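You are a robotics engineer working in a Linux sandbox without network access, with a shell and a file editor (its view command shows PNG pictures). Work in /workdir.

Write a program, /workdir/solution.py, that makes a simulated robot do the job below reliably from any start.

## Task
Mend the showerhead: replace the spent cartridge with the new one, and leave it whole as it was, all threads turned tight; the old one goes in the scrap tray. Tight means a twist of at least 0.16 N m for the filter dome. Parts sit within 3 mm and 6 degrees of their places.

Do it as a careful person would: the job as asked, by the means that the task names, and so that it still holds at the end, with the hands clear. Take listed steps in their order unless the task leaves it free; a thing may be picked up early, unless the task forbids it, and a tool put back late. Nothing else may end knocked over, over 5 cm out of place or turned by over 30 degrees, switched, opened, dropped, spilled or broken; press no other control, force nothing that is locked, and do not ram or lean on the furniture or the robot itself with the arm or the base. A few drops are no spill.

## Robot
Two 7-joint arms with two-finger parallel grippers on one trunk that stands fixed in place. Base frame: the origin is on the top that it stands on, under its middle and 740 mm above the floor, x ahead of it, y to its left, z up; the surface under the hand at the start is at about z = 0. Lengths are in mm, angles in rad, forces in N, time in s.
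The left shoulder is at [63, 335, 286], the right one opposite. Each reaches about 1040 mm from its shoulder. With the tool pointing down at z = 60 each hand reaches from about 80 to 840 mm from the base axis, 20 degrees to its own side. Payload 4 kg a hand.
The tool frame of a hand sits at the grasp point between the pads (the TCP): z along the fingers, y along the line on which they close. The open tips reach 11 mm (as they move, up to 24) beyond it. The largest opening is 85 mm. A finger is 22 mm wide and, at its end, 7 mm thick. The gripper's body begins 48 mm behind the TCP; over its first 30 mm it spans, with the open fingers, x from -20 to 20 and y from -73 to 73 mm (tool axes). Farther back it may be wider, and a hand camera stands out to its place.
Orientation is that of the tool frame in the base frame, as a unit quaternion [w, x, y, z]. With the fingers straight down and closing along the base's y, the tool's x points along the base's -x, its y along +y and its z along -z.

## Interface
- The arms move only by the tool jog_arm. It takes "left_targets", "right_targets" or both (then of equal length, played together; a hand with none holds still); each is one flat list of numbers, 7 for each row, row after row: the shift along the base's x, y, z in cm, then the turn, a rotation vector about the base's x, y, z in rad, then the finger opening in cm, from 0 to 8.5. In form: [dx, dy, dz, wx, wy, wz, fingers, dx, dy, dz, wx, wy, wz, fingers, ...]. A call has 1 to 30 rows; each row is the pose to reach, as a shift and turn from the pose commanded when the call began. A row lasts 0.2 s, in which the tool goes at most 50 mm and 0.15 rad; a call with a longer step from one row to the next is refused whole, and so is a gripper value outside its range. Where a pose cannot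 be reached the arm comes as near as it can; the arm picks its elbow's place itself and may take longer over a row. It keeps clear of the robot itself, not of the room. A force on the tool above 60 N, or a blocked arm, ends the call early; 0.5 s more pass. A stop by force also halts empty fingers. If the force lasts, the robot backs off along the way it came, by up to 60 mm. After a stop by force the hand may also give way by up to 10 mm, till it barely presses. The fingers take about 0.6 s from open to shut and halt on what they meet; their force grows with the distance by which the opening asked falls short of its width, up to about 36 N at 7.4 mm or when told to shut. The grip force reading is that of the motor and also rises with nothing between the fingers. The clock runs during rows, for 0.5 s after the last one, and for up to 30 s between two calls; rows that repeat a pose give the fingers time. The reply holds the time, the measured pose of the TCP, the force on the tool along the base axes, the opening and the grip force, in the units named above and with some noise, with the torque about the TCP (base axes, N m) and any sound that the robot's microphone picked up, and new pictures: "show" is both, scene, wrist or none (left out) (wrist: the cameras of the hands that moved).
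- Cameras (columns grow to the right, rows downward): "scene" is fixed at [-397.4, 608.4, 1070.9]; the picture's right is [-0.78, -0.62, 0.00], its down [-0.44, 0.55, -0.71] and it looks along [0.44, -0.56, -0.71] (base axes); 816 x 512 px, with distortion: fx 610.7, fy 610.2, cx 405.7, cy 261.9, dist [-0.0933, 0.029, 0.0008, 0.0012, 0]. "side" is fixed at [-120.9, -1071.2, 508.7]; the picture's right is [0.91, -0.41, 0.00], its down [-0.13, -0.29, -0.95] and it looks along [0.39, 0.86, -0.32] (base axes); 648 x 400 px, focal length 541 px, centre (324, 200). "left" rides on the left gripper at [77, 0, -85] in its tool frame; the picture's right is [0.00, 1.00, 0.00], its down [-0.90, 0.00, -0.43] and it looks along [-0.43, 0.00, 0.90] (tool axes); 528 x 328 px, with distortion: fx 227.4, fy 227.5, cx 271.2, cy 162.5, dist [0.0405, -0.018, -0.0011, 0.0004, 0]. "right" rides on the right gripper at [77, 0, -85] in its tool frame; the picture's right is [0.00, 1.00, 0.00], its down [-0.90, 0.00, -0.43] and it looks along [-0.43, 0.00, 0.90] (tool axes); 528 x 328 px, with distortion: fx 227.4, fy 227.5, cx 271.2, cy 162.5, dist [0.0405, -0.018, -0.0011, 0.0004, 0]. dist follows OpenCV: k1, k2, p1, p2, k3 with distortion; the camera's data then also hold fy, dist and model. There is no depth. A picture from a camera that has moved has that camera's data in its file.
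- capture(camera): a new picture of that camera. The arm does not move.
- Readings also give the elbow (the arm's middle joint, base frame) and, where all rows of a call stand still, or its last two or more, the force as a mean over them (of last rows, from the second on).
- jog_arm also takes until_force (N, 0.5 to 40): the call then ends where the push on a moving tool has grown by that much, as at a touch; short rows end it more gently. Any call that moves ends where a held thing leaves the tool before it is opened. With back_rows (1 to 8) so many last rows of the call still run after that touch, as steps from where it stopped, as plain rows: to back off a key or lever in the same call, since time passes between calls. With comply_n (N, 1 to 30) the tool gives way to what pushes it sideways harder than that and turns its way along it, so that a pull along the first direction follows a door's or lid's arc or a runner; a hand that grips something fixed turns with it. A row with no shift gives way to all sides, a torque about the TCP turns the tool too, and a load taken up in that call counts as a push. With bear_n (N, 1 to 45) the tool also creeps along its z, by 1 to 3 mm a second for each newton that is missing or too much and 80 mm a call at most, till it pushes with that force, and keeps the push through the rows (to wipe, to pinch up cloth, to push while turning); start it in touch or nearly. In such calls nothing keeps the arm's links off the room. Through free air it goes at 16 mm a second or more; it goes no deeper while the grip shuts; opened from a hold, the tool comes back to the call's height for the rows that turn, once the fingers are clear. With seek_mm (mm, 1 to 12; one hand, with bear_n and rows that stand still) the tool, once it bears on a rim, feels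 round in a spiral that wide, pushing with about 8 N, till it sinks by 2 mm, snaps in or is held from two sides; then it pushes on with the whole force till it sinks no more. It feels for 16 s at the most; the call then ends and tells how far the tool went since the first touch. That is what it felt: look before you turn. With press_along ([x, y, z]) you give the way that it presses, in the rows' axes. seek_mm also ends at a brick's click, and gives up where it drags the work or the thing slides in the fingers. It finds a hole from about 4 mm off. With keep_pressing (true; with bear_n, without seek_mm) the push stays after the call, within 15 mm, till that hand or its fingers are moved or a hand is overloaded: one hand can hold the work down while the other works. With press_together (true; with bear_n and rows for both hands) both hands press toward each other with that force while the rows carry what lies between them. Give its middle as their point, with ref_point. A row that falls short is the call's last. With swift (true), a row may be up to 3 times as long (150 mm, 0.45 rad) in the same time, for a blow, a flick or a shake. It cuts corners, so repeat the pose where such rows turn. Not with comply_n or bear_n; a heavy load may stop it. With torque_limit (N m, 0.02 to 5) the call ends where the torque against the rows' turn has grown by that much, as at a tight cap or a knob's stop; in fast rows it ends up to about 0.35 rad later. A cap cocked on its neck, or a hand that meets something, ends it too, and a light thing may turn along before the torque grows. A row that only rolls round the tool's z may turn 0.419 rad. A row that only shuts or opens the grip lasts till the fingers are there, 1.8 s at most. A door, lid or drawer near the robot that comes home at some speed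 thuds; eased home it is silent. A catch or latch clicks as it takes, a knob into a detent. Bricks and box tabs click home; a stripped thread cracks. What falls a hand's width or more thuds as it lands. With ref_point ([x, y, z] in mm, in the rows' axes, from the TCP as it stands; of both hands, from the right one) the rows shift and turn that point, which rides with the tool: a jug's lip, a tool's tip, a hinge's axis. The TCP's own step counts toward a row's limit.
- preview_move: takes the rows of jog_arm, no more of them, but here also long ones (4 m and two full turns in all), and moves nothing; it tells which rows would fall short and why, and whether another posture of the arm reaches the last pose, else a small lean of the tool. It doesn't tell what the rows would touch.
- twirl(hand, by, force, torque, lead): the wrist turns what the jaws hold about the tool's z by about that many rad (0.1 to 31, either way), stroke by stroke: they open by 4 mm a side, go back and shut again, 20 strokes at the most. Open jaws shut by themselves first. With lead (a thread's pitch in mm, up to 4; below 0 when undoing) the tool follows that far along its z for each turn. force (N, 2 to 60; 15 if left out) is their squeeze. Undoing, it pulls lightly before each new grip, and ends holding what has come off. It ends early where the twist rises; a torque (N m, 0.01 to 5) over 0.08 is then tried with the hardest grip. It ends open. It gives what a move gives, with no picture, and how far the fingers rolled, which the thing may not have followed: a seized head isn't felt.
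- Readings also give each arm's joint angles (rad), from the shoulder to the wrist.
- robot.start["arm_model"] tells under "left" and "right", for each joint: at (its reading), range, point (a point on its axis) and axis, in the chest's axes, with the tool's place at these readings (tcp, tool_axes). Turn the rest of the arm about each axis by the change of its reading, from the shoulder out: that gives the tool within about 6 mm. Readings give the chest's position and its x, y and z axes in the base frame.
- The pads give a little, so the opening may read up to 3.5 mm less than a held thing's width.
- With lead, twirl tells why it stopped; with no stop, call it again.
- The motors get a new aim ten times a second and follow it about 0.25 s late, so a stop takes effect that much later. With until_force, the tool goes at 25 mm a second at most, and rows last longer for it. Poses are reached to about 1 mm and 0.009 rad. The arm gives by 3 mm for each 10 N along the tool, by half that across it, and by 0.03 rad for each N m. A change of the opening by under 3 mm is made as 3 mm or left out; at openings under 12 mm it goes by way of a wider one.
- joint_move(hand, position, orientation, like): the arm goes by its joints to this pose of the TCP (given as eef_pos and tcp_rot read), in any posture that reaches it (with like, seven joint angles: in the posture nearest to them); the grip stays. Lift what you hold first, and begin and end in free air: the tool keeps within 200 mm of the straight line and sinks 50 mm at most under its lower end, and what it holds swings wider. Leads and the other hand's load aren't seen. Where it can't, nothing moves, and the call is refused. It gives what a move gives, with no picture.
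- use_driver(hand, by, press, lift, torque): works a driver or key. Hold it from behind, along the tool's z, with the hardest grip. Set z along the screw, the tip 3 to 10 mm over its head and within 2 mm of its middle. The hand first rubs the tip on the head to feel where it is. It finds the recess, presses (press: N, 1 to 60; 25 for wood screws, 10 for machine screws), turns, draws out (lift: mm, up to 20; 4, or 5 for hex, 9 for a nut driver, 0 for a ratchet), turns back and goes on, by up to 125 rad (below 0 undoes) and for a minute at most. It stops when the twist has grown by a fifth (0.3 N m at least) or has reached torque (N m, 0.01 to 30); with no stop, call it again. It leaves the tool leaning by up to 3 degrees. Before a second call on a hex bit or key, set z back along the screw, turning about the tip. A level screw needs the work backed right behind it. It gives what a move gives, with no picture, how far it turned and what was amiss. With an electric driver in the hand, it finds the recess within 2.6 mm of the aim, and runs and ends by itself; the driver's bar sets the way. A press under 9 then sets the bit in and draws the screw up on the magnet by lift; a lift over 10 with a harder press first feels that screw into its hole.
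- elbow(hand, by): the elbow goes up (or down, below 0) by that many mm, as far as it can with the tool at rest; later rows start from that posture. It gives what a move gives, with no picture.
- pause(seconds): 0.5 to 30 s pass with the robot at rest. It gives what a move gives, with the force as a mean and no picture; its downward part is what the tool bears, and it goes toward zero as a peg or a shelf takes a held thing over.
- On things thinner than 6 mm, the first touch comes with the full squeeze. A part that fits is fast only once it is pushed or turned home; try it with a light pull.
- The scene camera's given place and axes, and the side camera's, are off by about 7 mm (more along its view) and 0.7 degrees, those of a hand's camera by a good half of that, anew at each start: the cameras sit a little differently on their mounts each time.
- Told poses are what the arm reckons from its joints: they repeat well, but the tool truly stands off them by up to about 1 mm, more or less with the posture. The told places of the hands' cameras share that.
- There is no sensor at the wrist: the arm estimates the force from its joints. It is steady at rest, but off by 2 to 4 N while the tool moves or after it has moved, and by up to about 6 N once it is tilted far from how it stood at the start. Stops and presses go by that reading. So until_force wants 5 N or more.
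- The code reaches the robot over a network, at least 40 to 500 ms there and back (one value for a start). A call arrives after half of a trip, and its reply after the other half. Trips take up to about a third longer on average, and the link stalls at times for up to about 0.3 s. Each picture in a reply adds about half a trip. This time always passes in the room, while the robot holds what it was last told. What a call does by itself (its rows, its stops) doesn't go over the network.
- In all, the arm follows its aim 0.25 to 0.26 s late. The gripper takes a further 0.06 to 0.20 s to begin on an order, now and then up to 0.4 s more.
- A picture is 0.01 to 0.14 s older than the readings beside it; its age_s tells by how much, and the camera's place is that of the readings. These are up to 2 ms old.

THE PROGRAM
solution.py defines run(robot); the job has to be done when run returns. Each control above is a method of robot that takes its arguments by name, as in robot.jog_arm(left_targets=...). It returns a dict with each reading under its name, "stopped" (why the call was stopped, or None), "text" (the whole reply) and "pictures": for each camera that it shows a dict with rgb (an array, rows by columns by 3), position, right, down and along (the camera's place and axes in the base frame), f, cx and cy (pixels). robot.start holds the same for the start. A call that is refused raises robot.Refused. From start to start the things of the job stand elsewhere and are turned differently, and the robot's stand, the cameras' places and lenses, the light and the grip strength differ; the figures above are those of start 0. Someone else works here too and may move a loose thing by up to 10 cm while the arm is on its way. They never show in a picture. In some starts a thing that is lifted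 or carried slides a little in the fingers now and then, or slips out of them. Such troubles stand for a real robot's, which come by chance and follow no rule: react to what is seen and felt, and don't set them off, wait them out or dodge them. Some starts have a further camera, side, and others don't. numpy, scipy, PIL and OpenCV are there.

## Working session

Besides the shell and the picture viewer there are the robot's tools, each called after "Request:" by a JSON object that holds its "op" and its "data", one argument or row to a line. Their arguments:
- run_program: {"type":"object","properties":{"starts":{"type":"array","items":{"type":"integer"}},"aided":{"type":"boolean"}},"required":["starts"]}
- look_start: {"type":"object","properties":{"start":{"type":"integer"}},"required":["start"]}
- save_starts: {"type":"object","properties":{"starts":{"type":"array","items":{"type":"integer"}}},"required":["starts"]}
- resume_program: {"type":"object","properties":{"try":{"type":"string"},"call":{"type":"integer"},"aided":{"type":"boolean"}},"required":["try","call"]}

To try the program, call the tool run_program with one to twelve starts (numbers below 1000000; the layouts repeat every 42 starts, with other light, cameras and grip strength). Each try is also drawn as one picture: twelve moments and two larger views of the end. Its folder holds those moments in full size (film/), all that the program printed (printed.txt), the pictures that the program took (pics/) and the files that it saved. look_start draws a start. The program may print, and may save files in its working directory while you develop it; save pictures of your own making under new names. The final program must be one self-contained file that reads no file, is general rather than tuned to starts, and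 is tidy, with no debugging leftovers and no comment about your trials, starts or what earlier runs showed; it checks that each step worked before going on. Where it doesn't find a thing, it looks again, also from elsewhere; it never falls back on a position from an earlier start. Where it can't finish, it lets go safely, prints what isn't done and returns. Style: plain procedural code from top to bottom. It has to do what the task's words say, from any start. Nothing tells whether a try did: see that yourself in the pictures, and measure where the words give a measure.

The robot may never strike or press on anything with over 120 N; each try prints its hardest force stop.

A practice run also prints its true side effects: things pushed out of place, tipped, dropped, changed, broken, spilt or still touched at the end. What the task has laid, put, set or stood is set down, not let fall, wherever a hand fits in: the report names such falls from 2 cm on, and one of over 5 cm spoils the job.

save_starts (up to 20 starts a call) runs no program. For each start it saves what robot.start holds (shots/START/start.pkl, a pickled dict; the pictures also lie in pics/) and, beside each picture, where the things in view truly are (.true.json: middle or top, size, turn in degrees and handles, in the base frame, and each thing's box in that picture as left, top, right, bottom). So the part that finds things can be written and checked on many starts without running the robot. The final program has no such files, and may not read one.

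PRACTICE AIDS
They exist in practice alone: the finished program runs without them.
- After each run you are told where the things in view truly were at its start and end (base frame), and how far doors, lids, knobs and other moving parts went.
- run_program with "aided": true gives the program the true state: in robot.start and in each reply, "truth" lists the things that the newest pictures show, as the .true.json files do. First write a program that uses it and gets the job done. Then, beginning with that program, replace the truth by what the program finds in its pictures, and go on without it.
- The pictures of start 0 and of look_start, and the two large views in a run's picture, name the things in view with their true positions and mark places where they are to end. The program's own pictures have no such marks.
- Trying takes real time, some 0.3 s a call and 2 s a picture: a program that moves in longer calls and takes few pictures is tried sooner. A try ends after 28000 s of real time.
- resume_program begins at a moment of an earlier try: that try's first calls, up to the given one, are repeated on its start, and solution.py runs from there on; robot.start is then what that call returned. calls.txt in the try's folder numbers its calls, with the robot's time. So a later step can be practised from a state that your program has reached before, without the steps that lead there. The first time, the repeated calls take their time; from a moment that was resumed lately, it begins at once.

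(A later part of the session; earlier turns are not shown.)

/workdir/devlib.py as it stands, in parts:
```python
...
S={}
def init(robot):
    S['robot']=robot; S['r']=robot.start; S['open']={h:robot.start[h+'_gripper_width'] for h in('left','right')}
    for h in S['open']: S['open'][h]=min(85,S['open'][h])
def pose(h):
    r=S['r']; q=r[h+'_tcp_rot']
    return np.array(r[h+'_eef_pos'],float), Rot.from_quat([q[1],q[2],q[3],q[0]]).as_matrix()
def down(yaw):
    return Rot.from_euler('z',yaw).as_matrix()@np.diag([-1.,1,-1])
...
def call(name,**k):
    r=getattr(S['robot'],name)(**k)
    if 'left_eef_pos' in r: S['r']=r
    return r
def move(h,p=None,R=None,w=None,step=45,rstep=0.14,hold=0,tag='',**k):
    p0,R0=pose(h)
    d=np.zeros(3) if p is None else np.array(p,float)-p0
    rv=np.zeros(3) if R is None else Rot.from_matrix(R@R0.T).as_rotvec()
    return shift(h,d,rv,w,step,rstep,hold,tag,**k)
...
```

View /workdir/v/a.png

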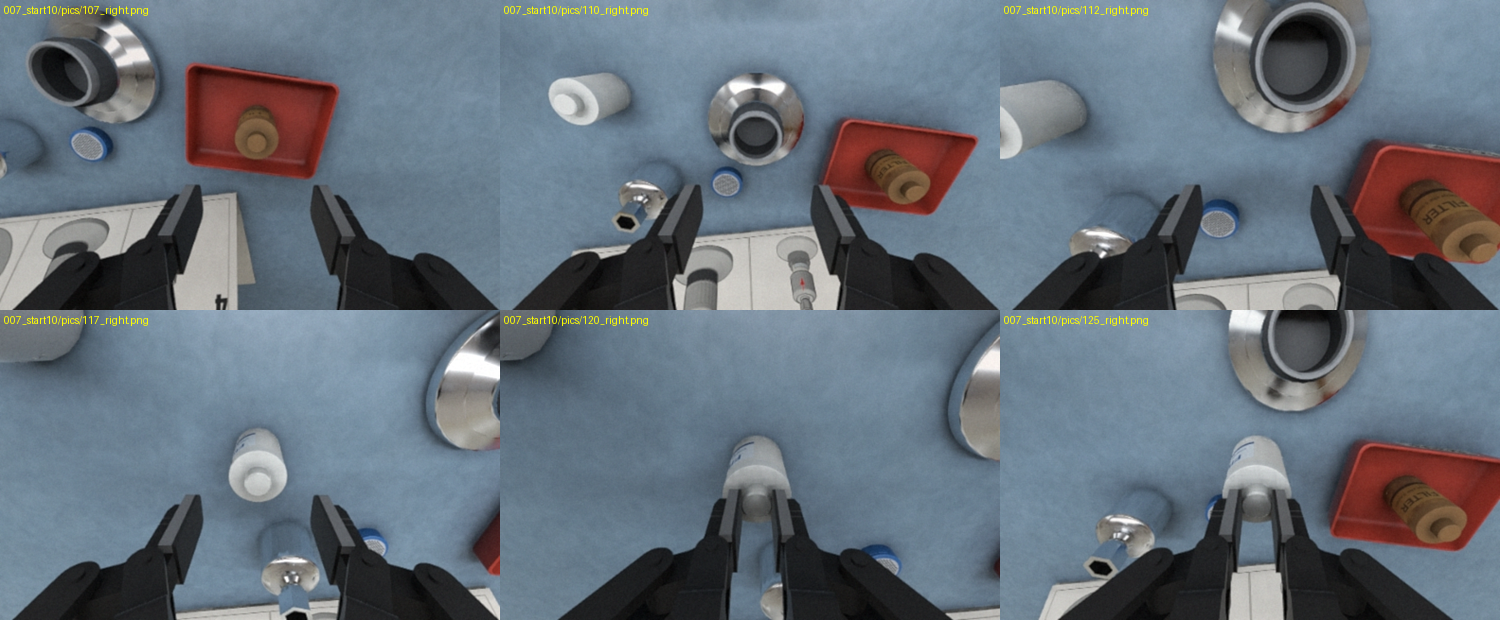

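```bash
cd /workdir && ls && cat devlib.py && cat solution.py | tail -80
```

```text
devlib.py
e1.py
mk.sh
pics
runs
sheet.py
shots
solution.py
start0
v
import numpy as np, cv2, pickle
from scipy.spatial.transform import Rotation as Rot
np.set_printoptions(suppress=True, precision=2, linewidth=200)
S={}
def init(robot):
    S['robot']=robot; S['r']=robot.start; S['open']={h:robot.start[h+'_gripper_width'] for h in('left','right')}
    for h in S['open']: S['open'][h]=min(85,S['open'][h])
def pose(h):
    r=S['r']; q=r[h+'_tcp_rot']
    return np.array(r[h+'_eef_pos'],float), Rot.from_quat([q[1],q[2],q[3],q[0]]).as_matrix()
def down(yaw):
    return Rot.from_euler('z',yaw).as_matrix()@np.diag([-1.,1,-1])
def rep(h,tag=''):
    r=S['r']; p,R=pose(h)
    print(f"[{r['time_s']:.1f}] {tag} {h} p={p} yaw={np.arctan2(-R[1,0],-R[0,0]):.3f} F={r[h+'_ft_force']} M={r[h+'_moment']} w={r[h+'_gripper_width']} g={r[h+'_grip_force']} {(r['stopped'] or '')[:90]}")
def extra():
    for l in S['r']['text'].split('\n'):
        if not l.startswith(('left_','right_','time_s','chest')) and 'joints allow' not in l and not l.startswith('stopped'): print('   >>',l)
def call(name,**k):
    r=getattr(S['robot'],name)(**k)
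    if 'left_eef_pos' in r: S['r']=r
    return r
def move(h,p=None,R=None,w=None,step=45,rstep=0.14,hold=0,tag='',**k):
    p0,R0=pose(h)
    d=np.zeros(3) if p is None else np.array(p,float)-p0
    rv=np.zeros(3) if R is None else Rot.from_matrix(R@R0.T).as_rotvec()
    return shift(h,d,rv,w,step,rstep,hold,tag,**k)
def shift(h,d=(0,0,0),rv=(0,0,0),w=None,step=45,rstep=0.14,hold=0,tag='',**k):
    d=np.array(d,float); rv=np.array(rv,float)
    if w is not None: S['open'][h]=w
    n=max(1,int(np.ceil(max(np.linalg.norm(d)/step,np.linalg.norm(rv)/rstep))))
    n=min(n,30-hold)
    rows=[]
    for i in list(range(1,n+1))+[n]*hold:
        rows+= list(d*i/n/10)+list(rv*i/n)+[S['open'][h]/10]
    r=call('jog_arm',**{h+'_targets':[float(x) for x in rows]},**k)
    rep(h,tag); extra()
    return r
def truth(tag=''):
    for t in S['r'].get('truth',[]): print('  T',tag,t)
def snap(cam,name=None):
    r=S['robot'].capture(camera=cam)
    o=' | '.join(f"{t['name'][:4]} {[int(a) for a in t['centre']]} y{int(t['yaw'])} t{t.get('tilt')}"  for t in r.get('truth',[]) if t['name'] not in('leaflet','scrap tray','shower scrap'))
    if o!=S.get('last'): print('  T',o)
    S['last']=o
    return r
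def init(robot):
    S['robot']=robot; S['r']=robot.start; S['open']={h:robot.start[h+'_gripper_width'] for h in('left','right')}
    for h in S['open']: S['open'][h]=min(85,S['open'][h])
def pose(h):
    r=S['r']; q=r[h+'_tcp_rot']
    return np.array(r[h+'_eef_pos'],float), Rot.from_quat([q[1],q[2],q[3],q[0]]).as_matrix()
def down(yaw):
    return Rot.from_euler('z',yaw).as_matrix()@np.diag([-1.,1,-1])
def rep(h,tag=''):
    r=S['r']; p,R=pose(h)
    print(f"[{r['time_s']:.1f}] {tag} {h} p={p} yaw={np.arctan2(-R[1,0],-R[0,0]):.3f} F={r[h+'_ft_force']} M={r[h+'_moment']} w={r[h+'_gripper_width']} g={r[h+'_grip_force']} {(r['stopped'] or '')[:90]}")
def extra():
    for l in S['r']['text'].split('\n'):
        if not l.startswith(('left_','right_','time_s','chest')) and 'joints allow' not in l and not l.startswith('stopped'): print('   >>',l)
def call(name,**k):
    r=getattr(S['robot'],name)(**k)
    if 'left_eef_pos' in r: S['r']=r
    return r
def move(h,p=None,R=None,w=None,step=45,rstep=0.14,hold=0,tag='',**k):
    p0,R0=pose(h)
    d=np.zeros(3) if p is None else np.array(p,float)-p0
    rv=np.zeros(3) if R is None else Rot.from_matrix(R@R0.T).as_rotvec()
    return shift(h,d,rv,w,step,rstep,hold,tag,**k)
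def shift(h,d=(0,0,0),rv=(0,0,0),w=None,step=45,rstep=0.14,hold=0,tag='',**k):
    d=np.array(d,float); rv=np.array(rv,float)
    if w is not None: S['open'][h]=w
    n=max(1,int(np.ceil(max(np.linalg.norm(d)/step,np.linalg.norm(rv)/rstep))))
    n=min(n,30-hold)
    rows=[]
    for i in list(range(1,n+1))+[n]*hold:
        rows+= list(d*i/n/10)+list(rv*i/n)+[S['open'][h]/10]
    r=call('jog_arm',**{h+'_targets':[float(x) for x in rows]},**k)
    rep(h,tag); extra()
    return r
def truth(tag=''):
    for t in S['r'].get('truth',[]): print('  T',tag,t)
def snap(cam,name=None):
    r=S['robot'].capture(camera=cam)
    o=' | '.join(f"{t['name'][:4]} {[int(a) for a in t['centre']]} y{int(t['yaw'])} t{t.get('tilt')}"  for t in r.get('truth',[]) if t['name'] not in('leaflet','scrap tray','shower scrap'))
    if o!=S.get('last'): print('  T',o)
    S['last']=o
    return r
BASE={'left':np.array([60,330.]),'right':np.array([60,-330.])}
def find(n):
    for t in S['r'].get('truth',[]):
        if t['name']==n: return t
def look(n):
    for c in ('scene','side','left','right'):
        r=S['robot'].capture(camera=c)
        for t in r['truth']:
            if t['name']==n: return t
def run(robot):
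    global rep
    init(robot); rep=lambda *a:None
    n='new cartridge'
    N=np.array(find(n)['centre'])*[1,1,0]
    h=min(BASE,key=lambda h:abs(np.hypot(*(N[:2]-BASE[h]))-430))
    o='left' if h=='right' else 'right'
    s=1 if o=='left' else -1
    for a in (o,h): move(a,[pose(a)[0][0],pose(a)[0][1],350])
    move(o,[380,s*560,380])
    az=np.arctan2(*(N[:2]-BASE[h])[::-1])
    yaw=np.sign(S['r'][h+'_joint angles'][6])*(1 if h=='left' else -1)*1.2
    R=down(yaw*0.6)
    move(h,N+[0,0,330],R)
    for rnd in range(5):
        move(h,N+[0,0,150],R,w=70)
        t=look(n); N=np.array(t['centre'])*[1,1,0]
        if t['tilt']>20: print('lying',t); break
        move(h,N+[0,0,150],R); move(h,N+[0,0,58],R,step=20); shift(h,w=0,hold=2); S['robot'].capture(camera=h)
        last=None
        for z in (75,110,150,170,120,170,90):
            r=move(h,N+[0,0,z],R,step=15); t=find(n)
            if t is None: t=look(n)
            d=np.array(t['centre'])-pose(h)[0]
            if last is None or np.abs(d-last).max()>1.4 or r['stopped']: print(rnd,r['time_s'],z,d,t['tilt'],r[h+'_gripper_width'],r[h+'_grip_force'],r['stopped']); last=d
            if r[h+'_gripper_width']<30 or r['stopped']: call('pause',seconds=2); print('lost',look(n)); S['robot'].capture(camera=h); break
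        else:
            shift(h,[0,0,-40],step=3,until_force=5)
        shift(h,w=70,hold=2); shift(h,[0,0,150-pose(h)[0][2]])
```

View /workdir/start0/pics/000_scene.png

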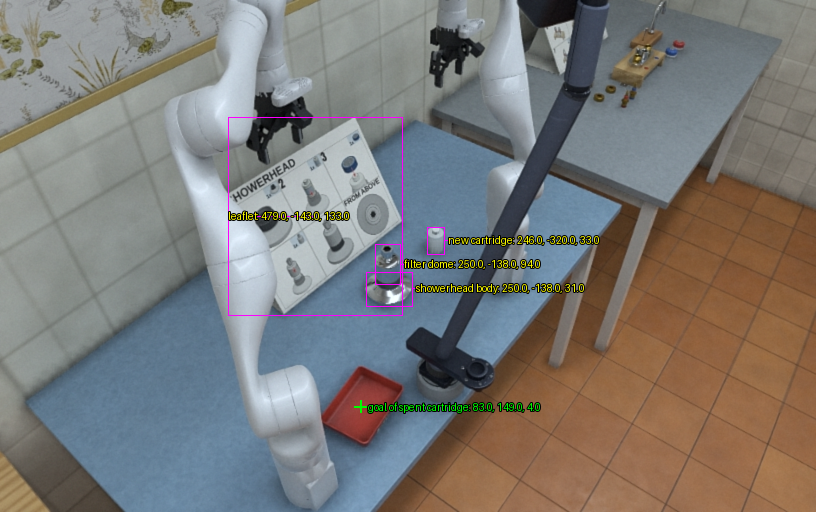

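```bash
cd /workdir && cat sheet.py; ls runs/016_start3/film runs/016_start3; ls shots/3 shots/3/pics; cat shots/3/pics/*scene*.true.json | head -80
```

```text
import sys
from PIL import Image, ImageDraw
def sheet(paths,out,cols,w,labels=None):
    ims=[Image.open(p).convert('RGB') for p in paths]
    h=max(int(i.height*w/i.width) for i in ims)
    rows=(len(ims)+cols-1)//cols
    S=Image.new('RGB',(cols*w,rows*h))
    for k,i in enumerate(ims):
        i=i.resize((w,int(i.height*w/i.width)),Image.LANCZOS)
        ImageDraw.Draw(i).text((4,4),labels[k] if labels else paths[k][-30:],fill=(255,255,0))
        S.paste(i,((k%cols)*w,(k//cols)*h))
    S.save(out)
if __name__=='__main__':
    sheet(sys.argv[4:],sys.argv[1],int(sys.argv[2]),int(sys.argv[3]))
runs/016_start3:
calls.txt
film
film.png
pics
printed.txt
solution.py

runs/016_start3/film:
00_0s.png
01_12s.png
02_12s.png
03_20s.png
04_30s.png
05_33s.png
06_42s.png
07_45s.png
08_55s.png
09_63s.png
10_68s.png
11_74s.png
shots/3:
pics
start.pkl

shots/3/pics:
000_left.json
000_left.png
000_left.true.json
000_right.json
000_right.png
000_right.true.json
000_scene.json
000_scene.png
000_scene.true.json
000_side.json
000_side.png
000_side.true.json
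{"time_s": 0.0, "things": [{"name": "showerhead body", "centre": [120.0, -129.0, 31.0], "size": [110.0, 110.0, 62.0], "yaw": 31.0, "tilt": 0, "foot_top_z": [0.0, 62.0], "box": [458, 254, 529, 312]}, {"name": "new cartridge", "centre": [152.0, 112.0, 33.0], "size": [41.0, 41.0, 66.0], "yaw": 158.0, "tilt": 0, "foot_top_z": [0.0, 66.0], "box": [572, 376, 613, 423]}, {"name": "filter dome", "centre": [120.0, -129.0, 94.0], "size": [56.0, 56.0, 83.0], "yaw": 31.0, "tilt": 0, "foot_top_z": [52.0, 135.0], "box": [477, 218, 519, 277]}, {"name": "shower scrap", "top": [264.0, -329.0, 4.0], "size": [136.0, 96.0], "yaw": 132.0}, {"name": "scrap tray", "centre": [264.0, -329.0, 15.0], "size": [150.0, 110.0, 30.0], "yaw": 132.0, "tilt": 0, "foot_top_z": [0.0, 30.0], "box": [309, 202, 399, 273]}]}
```

```bash
cd /workdir && python3 -c "
import json,glob,pickle,numpy as np
for s in range(42):
    T={}
    for f in glob.glob(f'shots/{s}/pics/*.true.json'):
        d=json.load(open(f))
        d=d if isinstance(d,list) else d.get('things',d)
        for t in d: T[t['name']]=t
    st=pickle.load(open(f'shots/{s}/start.pkl','rb'))
    g=lambda n:( [int(x) for x in (T[n].get('centre') or T[n].get('top'))[:2]], int(T[n].get('yaw',0))) if n in T else None
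    print(s,'B',g('showerhead body')[0] if g('showerhead body') else None,'N',g('new cartridge')[0] if g('new cartridge') else None,'T',g('scrap tray'),'Lf',g('leaflet'),'L',np.round(st['left_eef_pos']).astype(int),'R',np.round(st['right_eef_pos']).astype(int),list(st['pictures']), np.round(st['pictures']['scene']['position']).astype(int))
"
```

```text
0 B [250, -138] N [246, -320] T None Lf ([479, -143], -92) L [456 -56 363] R [ 431 -627  290] ['scene', 'right', 'left', 'side'] [-397  608 1071]
1 B [234, -347] N [216, -167] T ([218, -569], 100) Lf None L [457 -50 364] R [ 370 -505  351] ['scene', 'right', 'left', 'side'] [ 38 237 832]
2 B [179, 33] N [12, 208] T None Lf None L [466 279 262] R [ 440 -132  348] ['scene', 'right', 'left', 'side'] [ 473 -557  733]
3 B [120, -129] N [152, 112] T ([264, -329], 132) Lf None L [456 -62 363] R [ 402 -424  319] ['scene', 'right', 'left', 'side'] [565 288 787]
4 B [190, -30] N [161, -217] T None Lf ([420, -61], -108) L [536  87 297] R [ 378 -262  333] ['scene', 'right', 'left', 'side'] [-664 -481  800]
5 B [145, -49] N [41, -173] T None Lf ([373, -67], -85) L [459  34 364] R [ 518 -453  314] ['scene', 'right', 'left', 'side'] [-752  725 1380]
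6 B [247, -112] N [162, -258] T None Lf ([498, -230], -101) L [459  21 364] R [ 374 -393  332] ['scene', 'right', 'left', 'side'] [-33 451 804]
7 B [327, 244] N [229, 122] T ([293, 475], -119) Lf ([497, 69], -126) L [481 524 257] R [369  70 318] ['scene', 'right', 'left', 'side'] [ 333 1109  606]
8 B [181, -29] N [236, -170] T ([251, 153], -89) Lf ([481, -128], -72) L [438 139 270] R [ 486 -318  273] ['scene', 'right', 'left', 'side'] [-250  288  795]
9 B [185, -236] N [312, -303] T ([210, -506], 83) Lf None L [543 -12 288] R [ 386 -494  301] ['scene', 'right', 'left', 'side'] [-85 102 872]
10 B [203, -1] N [177, -162] T ([261, 158], -98) Lf ([486, -64], -82) L [437 143 326] R [ 491 -234  306] ['scene', 'right', 'left', 'side'] [-237  440  724]
11 B [132, 92] N [1, 175] T ([133, -107], 108) Lf None L [399 483 297] R [375  23 308] ['scene', 'right', 'left', 'side'] [ 406 -505  752]
12 B [8, -178] N [225, -433] T None Lf ([388, -90], -88) L [538 -76 288] R [ 440 -583  323] ['scene', 'right', 'left', 'side'] [-158  173  906]
13 B [221, 301] N [21, 115] T ([185, 565], -51) Lf ([464, 234], -97) L [394 510 297] R [451  87 291] ['scene', 'right', 'left', 'side'] [-115 1104  641]
14 B [294, 304] N [99, 224] T ([425, 534], -157) Lf ([533, 180], -127) L [434 619 329] R [372  52 329] ['scene', 'right', 'left', 'side'] [-508  -47  965]
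15 B [231, 40] N [57, -84] T ([217, 227], -75) Lf ([496, 18], -95) L [448 372 264] R [374 -38 353] ['scene', 'right', 'left', 'side'] [-154 -365  828]
16 B [222, -8] N [124, -254] T ([250, 210], -97) Lf ([465, 87], -97) L [364  95 351] R [ 500 -212  276] ['scene', 'right', 'left', 'side'] [403 518 809]
17 B [103, -148] N [248, -148] T ([231, 33], -70) Lf ([446, -16], -91) L [455 -67 364] R [ 415 -634  349] ['scene', 'right', 'left', 'side'] [-102  -18  794]
18 B [144, -50] N [100, -229] T None Lf ([452, -20], -110) L [458  37 365] R [ 480 -524  264] ['scene', 'right', 'left', 'side'] [-835 -895 1306]
19 B [195, 330] N [32, 172] T ([196, 16], 122) Lf None L [411 630 291] R [451  87 256] ['scene', 'right', 'left', 'side'] [-110 -387 1178]
20 B [224, -44] N [235, -164] T ([110, 175], -84) Lf ([430, -135], -92) L [362 102 350] R [ 552 -384  268] ['scene', 'right', 'left', 'side'] [-121  366  927]
21 B [220, -243] N [99, -44] T None Lf ([458, 4], -78) L [459 -28 364] R [ 393 -544  300] ['scene', 'right', 'left', 'side'] [-118  328  918]
22 B [204, -58] N [209, -267] T None Lf ([492, 7], -84) L [459  12 365] R [ 435 -432  290] ['scene', 'right', 'left', 'side'] [-162  299  869]
23 B [31, 171] N [107, -29] T ([183, 133], -83) Lf ([430, 150], -82) L [400 604 363] R [374  40 324] ['scene', 'right', 'left', 'side'] [ -42 -324  891]
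24 B [97, -172] N [245, -1] T None Lf ([440, -37], -99) L [369 -71 364] R [ 433 -453  296] ['scene', 'right', 'left', 'side'] [-589 -596 1111]
25 B [150, -98] N [54, -232] T None Lf ([385, -227], -101) L [455 -66 364] R [ 404 -420  361] ['scene', 'right', 'left', 'side'] [-477 -601  616]
26 B [160, -47] N [230, -238] T ([253, 222], -76) Lf ([502, 6], -86) L [540  63 285] R [ 469 -275  355] ['scene', 'right', 'left', 'side'] [ -37 -420  877]
27 B [260, -78] N [223, -331] T None Lf ([477, -76], -89) L [457  52 364] R [ 470 -499  284] ['scene', 'right', 'left', 'side'] [-184  256  928]
28 B [211, -147] N [213, -23] T None Lf ([451, 8], -87) L [458 -45 365] R [ 477 -498  279] ['scene', 'right', 'left', 'side'] [-215  461  803]
29 B [243, 49] N [50, -151] T ([219, 238], -102) Lf ([504, -86], -101) L [396 235 295] R [372 -51 295] ['scene', 'right', 'left', 'side'] [-317 -402  748]
30 B [118, 155] N [174, 314] T ([169, -97], 97) Lf None L [463 540 309] R [375  35 349] ['scene', 'right', 'left', 'side'] [ 539 -533  620]
31 B [129, -185] N [196, -394] T ([189, 70], -118) Lf ([407, -299], -85) L [370 -69 364] R [ 416 -508  301] ['scene', 'right', 'left', 'side'] [-262  287  816]
32 B [54, 188] N [249, 327] T None Lf None L [418 522 282] R [453  78 322] ['scene', 'right', 'left', 'side'] [ -25 -503  743]
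33 B [221, -170] N [191, -347] T None Lf ([474, -163], -107) L [460  -7 364] R [ 401 -437  344] ['scene', 'right', 'left', 'side'] [-682 -793 1367]
34 B [71, 143] N [170, 282] T None Lf None L [415 592 290] R [374  40 364] ['scene', 'right', 'left', 'side'] [ 584 -448  766]
35 B [184, -176] N [178, -337] T ([158, 51], -49) Lf ([503, -142], -101) L [369 -70 364] R [ 420 -536  335] ['scene', 'right', 'left', 'side'] [-66 441 746]
36 B [174, -145] N [231, 5] T None Lf ([457, -19], -89) L [459 -30 365] R [ 418 -449  315] ['scene', 'right', 'left', 'side'] [-246  323  787]
37 B [201, -182] N [210, -52] T None Lf ([399, -1], -92) L [458 -48 365] R [ 443 -475  256] ['scene', 'right', 'left', 'side'] [-294  372  794]
38 B [153, -59] N [135, -249] T None Lf ([448, -22], -80) L [459  25 364] R [ 467 -488  346] ['scene', 'right', 'left', 'side'] [-263  303  889]
39 B [289, 190] N [174, 136] T ([372, 458], -170) Lf ([482, 76], -134) L [399 537 345] R [373  49 235] ['scene', 'right', 'left', 'side'] [ 18 -76 791]
40 B [77, 165] N [243, 168] T ([181, -70], 60) Lf None L [407 633 288] R [375  22 318] ['scene', 'right', 'left', 'side'] [ 889  964 1025]
41 B [29, -150] N [251, -223] T None Lf ([419, -36], -90) L [542 -34 289] R [ 424 -622  265] ['scene', 'right', 'left', 'side'] [-39 351 848]
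```

```bash
cd /workdir && python3 sheet.py v/a.png 3 660 runs/016_start3/film/04_30s.png runs/016_start3/film/02_12s.png $(ls runs/016_start23/film/0[25]*) $(ls runs/016_start15/film/0[25]*); cat runs/016_start3/printed.txt | head -30; cat runs/016_start23/printed.txt | head -20
```

```text
   >> right hand out of reach, approached as far as the arm can: row 14 (row 14: the arm would meet the robot's body; short by 16.0 mm and 0.017 rad)
   >> right hand out of reach, approached as far as the arm can: row 1 (row 1: the arm would meet the robot's body; short by 35.0 mm and 0.0 rad)
   >> right hand out of reach, approached as far as the arm can: row 1 (row 1: the arm would meet the robot's body; short by 45.0 mm and 0.0 rad)
   >> right hand out of reach, approached as far as the arm can: row 1 (row 1: the arm would meet the robot's body; short by 10.0 mm and 0.0 rad)
   >> right hand out of reach, approached as far as the arm can: row 1 (row 1: the arm would meet the robot's body; short by 14.0 mm and 0.0 rad)
0 17.2 75 [  -5.9   13.9 -286.7] 0 0.0 30.1 None
lost {'name': 'new cartridge', 'centre': [152.0, 112.0, 33.0], 'size': [41.0, 41.0, 66.0], 'yaw': 158.0, 'tilt': 0, 'foot_top_z': [0.0, 66.0]}
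   >> right hand out of reach, approached as far as the arm can: row 1 (row 1: the arm would meet the robot's body; short by 42.0 mm and 0.0 rad)
   >> right hand out of reach, approached as far as the arm can: row 1 (row 1: the arm would meet the robot's body; short by 43.0 mm and 0.0 rad)
   >> right hand out of reach, approached as far as the arm can: row 1 (row 1: the arm would meet the robot's body; short by 43.0 mm and 0.0 rad)
   >> right hand out of reach, approached as far as the arm can: row 1 (row 1: the arm would meet the robot's body; short by 19.0 mm and 0.0 rad)
   >> right hand out of reach, approached as far as the arm can: row 1 (row 1: the arm would meet the robot's body; short by 14.0 mm and 0.0 rad)
1 29.7 75 [  -5.9   13.9 -286.6] 0 0.0 33.3 None
lost {'name': 'new cartridge', 'centre': [152.0, 112.0, 33.0], 'size': [41.0, 41.0, 66.0], 'yaw': 158.0, 'tilt': 0, 'foot_top_z': [0.0, 66.0]}
   >> right hand out of reach, approached as far as the arm can: row 1 (row 1: the arm would meet the robot's body; short by 42.0 mm and 0.0 rad)
   >> right hand out of reach, approached as far as the arm can: row 1 (row 1: the arm would meet the robot's body; short by 43.0 mm and 0.0 rad)
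   >> right hand out of reach, approached as far as the arm can: row 1 (row 1: the arm would meet the robot's body; short by 43.0 mm and 0.0 rad)
   >> right hand out of reach, approached as far as the arm can: row 1 (row 1: the arm would meet the robot's body; short by 19.0 mm and 0.0 rad)
   >> right hand out of reach, approached as far as the arm can: row 1 (row 1: the arm would meet the robot's body; short by 14.0 mm and 0.0 rad)
2 42.3 75 [  -6.    14.  -286.5] 0 0.0 31.2 None
lost {'name': 'new cartridge', 'centre': [152.0, 112.0, 33.0], 'size': [41.0, 41.0, 66.0], 'yaw': 158.0, 'tilt': 0, 'foot_top_z': [0.0, 66.0]}
   >> right hand out of reach, approached as far as the arm can: row 1 (row 1: the arm would meet the robot's body; short by 42.0 mm and 0.0 rad)
   >> right hand out of reach, approached as far as the arm can: row 1 (row 1: the arm would meet the robot's body; short by 42.0 mm and 0.0 rad)
   >> right hand out of reach, approached as far as the arm can: row 1 (row 1: the arm would meet the robot's body; short by 42.0 mm and 0.0 rad)
   >> right hand out of reach, approached as far as the arm can: row 1 (row 1: the arm would meet the robot's body; short by 19.0 mm and 0.0 rad)
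   >> right hand out of reach, approached as far as the arm can: row 1 (row 1: the arm would meet the robot's body; short by 14.0 mm and 0.0 rad)
3 55.0 75 [  -6.    14.  -286.4] 0 0.0 30.0 None
lost {'name': 'new cartridge', 'centre': [152.0, 112.0, 33.0], 'size': [41.0, 41.0, 66.0], 'yaw': 158.0, 'tilt': 0, 'foot_top_z': [0.0, 66.0]}
   >> right hand out of reach, approached as far as the arm can: row 1 (row 1: the arm would meet the robot's body; short by 42.0 mm and 0.0 rad)
   >> right hand out of reach, approached as far as the arm can: row 1 (row 1: the arm would meet the robot's body; short by 42.0 mm and 0.0 rad)
   >> left hand out of reach, approached as far as the arm can: row 4 (row 4: the arm would meet the robot's body; short by 18.0 mm and 0.0 rad)
0 20.7 75 [ -0.4   0.  -56.7] 0 0.0 23.6 None
lost {'name': 'new cartridge', 'centre': [107.0, -29.0, 33.0], 'size': [41.0, 41.0, 66.0], 'yaw': 151.0, 'tilt': 0, 'foot_top_z': [0.0, 66.0]}
   >> left hand out of reach, approached as far as the arm can: row 4 (row 4: the arm would meet the robot's body; short by 8.0 mm and 0.0 rad)
1 33.8 75 [  0.    0.  -50.4] 0 17.6 33.6 None
lost {'name': 'new cartridge', 'centre': [107.0, -29.0, 33.0], 'size': [41.0, 41.0, 66.0], 'yaw': 151.0, 'tilt': 0, 'foot_top_z': [0.0, 66.0]}
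   >> left hand out of reach, approached as far as the arm can: row 4 (row 4: the arm would meet the robot's body; short by 8.0 mm and 0.0 rad)
2 47.1 75 [  0.   -0.5 -51.3] 0 17.6 33.6 None
lost {'name': 'new cartridge', 'centre': [107.0, -30.0, 33.0], 'size': [41.0, 41.0, 66.0], 'yaw': 150.0, 'tilt': 0, 'foot_top_z': [0.0, 66.0]}
3 59.6 75 [ -0.1   0.2 -25.7] 0 40.0 33.4 None
3 68.5 90 [ -0.6  -0.3 -27.5] 0 40.0 33.4 None
   >> left hand out of reach, approached as far as the arm can: row 5 (row 5: the arm would meet the robot's body; short by 19.0 mm and 0.0 rad)
4 80.4 75 [ -3.9  -3.5 -45.6] 3 29.1 33.8 None
lost {'name': 'new cartridge', 'centre': [104.0, -34.0, 34.0], 'size': [41.0, 41.0, 66.0], 'yaw': 150.0, 'tilt': 3, 'foot_top_z': [0.0, 68.0]}
```

View /workdir/v/a.png

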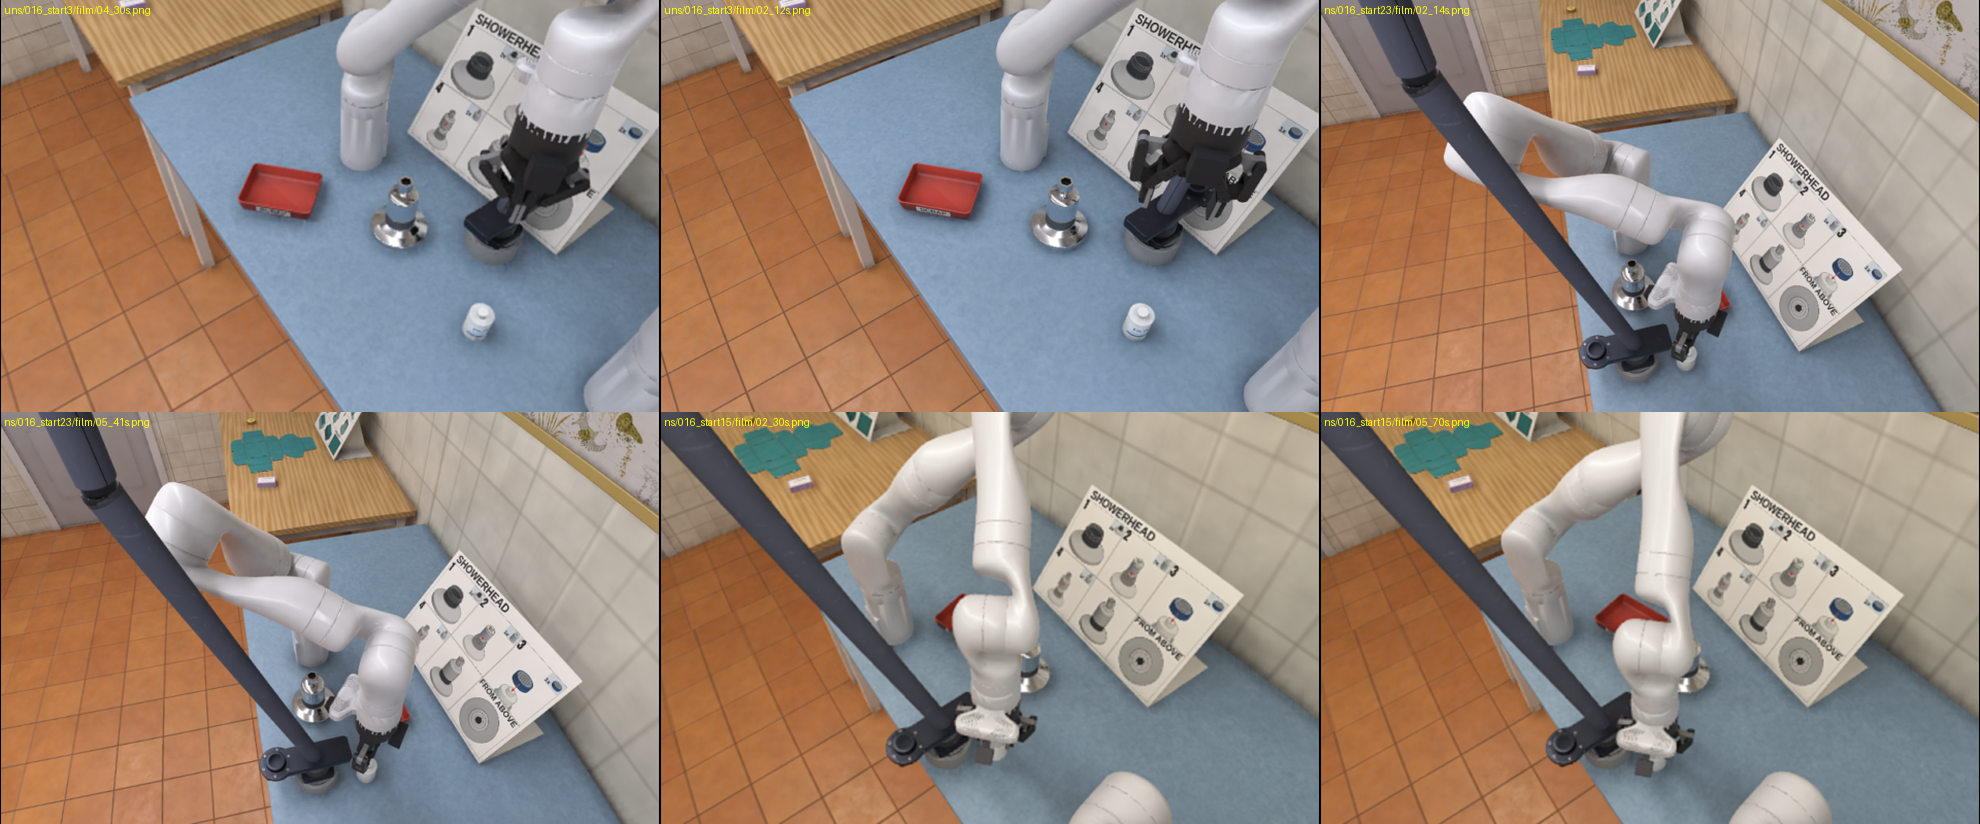

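```bash
cd /workdir && cat mk.sh && python3 -c "
import pickle,pprint
st=pickle.load(open('shots/3/start.pkl','rb'))
pprint.pprint(st['arm_model'],width=200)
print(st['text'])
print([k for k in st])
"; head -12 runs/016_start3/calls.txt | cut -c1-200
cat > e1.py <<'E'
def run(robot):
    init(robot)
    h='right';o='left'
    for a in (o,h): move(a,[pose(a)[0][0],pose(a)[0][1],350])
    move(o,[380,560,380])
    p0,R0=pose(h)
    def prev(p,R):
        d=np.array(p)-p0; rv=Rot.from_matrix(R@R0.T).as_rotvec()
        r=robot.preview_move(**{h+'_targets':[float(x) for x in list(d/10)+list(rv)+[8.5]]})
        return r
    r=prev([152,112,330],down(0)); print(r)
    r=prev([152,112,60],down(0)); print(r)
    r=prev([152,612,60],down(0)); print(r)
    r=prev([252,0,60],down(2.5)); print(r)
    move(h,[250,0,330]); print(S['r']['right_elbow'],S['r']['right_joint angles'])
    move(h,[152,112,330]); print(S['r']['right_elbow'],S['r']['right_joint angles'])
    robot.capture(camera='side'); robot.capture(camera='scene')
    r=call('elbow',hand=h,by=100); print(r['text'])
    move(h,[152,112,330]); print(S['r']['right_elbow'],S['r']['right_joint angles'])
    robot.capture(camera='side'); robot.capture(camera='scene')
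E
sh mk.sh e1.py
```

```text
cat devlib.py $1 > solution.py
{'left': {'at': [0.56566, 0.67736, -0.56496, 0.78959, 0.34784, 1.74289, 2.17904],
          'axis': [[0.0, 0.0, -1.0], [0.5359, 0.8443, 0.0], [0.5292, -0.3359, 0.7792], [0.8049, 0.4895, -0.3356], [0.5634, -0.8079, 0.1729], [0.8203, 0.572, 0.0001], [0.001, -0.0013, -1.0]],
          'point': [[60.0, 330.0, -128.3], [62.9, 334.5, 0.0], [177.6, 269.3, 164.0], [283.8, 195.5, 330.0], [396.1, 23.9, 368.2], [455.6, -61.7, 386.5], [455.7, -62.0, 219.1]],
          'range': [[-3.05433, 3.05433], [-2.19911, 2.19911], [-3.05433, 3.05433], [0.03491, 2.53073], [-3.05433, 3.05433], [-2.04204, 2.04204], [-3.05433, 3.05433]],
          'slides': [False, False, False, False, False, False, False],
          'tcp': [455.8, -62.2, 77.0],
          'tool_axes': [[-1.0, -0.0007, -0.001], [-0.0007, 1.0, -0.0013], [0.001, -0.0013, -1.0]]},
 'right': {'at': [0.87057, 0.38886, 1.58842, 1.72316, -0.3941, 1.4378, -2.36876],
           'axis': [[0.0, 0.0, 1.0], [-0.7647, 0.6444, 0.0], [-0.2443, -0.2899, -0.9253], [0.6097, 0.6961, -0.3791], [-0.7082, 0.6932, 0.1339], [0.6997, 0.7145, 0.0015], [-0.0001, -0.002, 1.0]],
           'point': [[60.0, -330.0, -128.3], [64.1, -333.5, 0.0], [120.4, -276.6, 194.7], [175.7, -211.1, 387.0], [327.2, -351.2, 356.6], [402.3, -424.5, 342.5], [402.4, -424.0, 175.0]],
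           'range': [[-3.05433, 3.05433], [-2.19911, 2.19911], [-3.05433, 3.05433], [0.03491, 2.53073], [-3.05433, 3.05433], [-2.04204, 2.04204], [-3.05433, 3.05433]],
           'slides': [False, False, False, False, False, False, False],
           'tcp': [402.5, -423.8, 33.0],
           'tool_axes': [[-1.0, 0.0022, -0.0001], [0.0022, 1.0, 0.002], [0.0001, 0.002, -1.0]]}}
time_s: 0.0
left_eef_pos: [455.7, -62.1, 363.0]
left_tcp_rot: [0.001, 0.0, 1.0, -0.001]
left_ft_force: [-0.4, 0.1, 0.2]
left_moment: [-0.02, -0.07, -0.03]
left_gripper_width: 85.3
left_grip_force: 0.1
left_joint angles: [0.565, 0.677, -0.565, 0.789, 0.347, 1.744, 2.178]
left_elbow: [284.0, 194.9, 615.9]
right_eef_pos: [402.2, -423.8, 318.7]
right_tcp_rot: [0.0, 0.001, 1.0, 0.001]
right_ft_force: [0.3, 0.1, 0.1]
right_moment: [-0.01, 0.05, -0.01]
right_gripper_width: 85.3
right_grip_force: 0.0
right_joint angles: [0.871, 0.389, 1.588, 1.723, -0.394, 1.438, -2.368]
right_elbow: [176.0, -211.0, 673.0]
chest position: [-0.2, -0.0, 285.9]
chest axes: [[1.0, -0.0002, 0.0], [0.0002, 1.0, 0.0], [0.0, 0.0, 1.0]]
['stopped', 'text', 'time_s', 'left_eef_pos', 'left_tcp_rot', 'left_ft_force', 'left_moment', 'left_gripper_width', 'left_grip_force', 'left_joint angles', 'left_elbow', 'right_eef_pos', 'right_tcp_rot', 'right_ft_force', 'right_moment', 'right_gripper_width', 'right_grip_force', 'right_joint angles', 'right_elbow', 'chest position', 'chest axes', 'pictures', 'arm_model']
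1 0.8 s jog_arm
2 1.8 s jog_arm
3 6.3 s jog_arm
4 10.5 s jog_arm
5 11.9 s jog_arm
6 12.1 s capture
7 13.1 s jog_arm
8 14.0 s jog_arm
9 16.0 s jog_arm
10 16.2 s capture
11 17.2 s jog_arm
12 19.9 s pause
```

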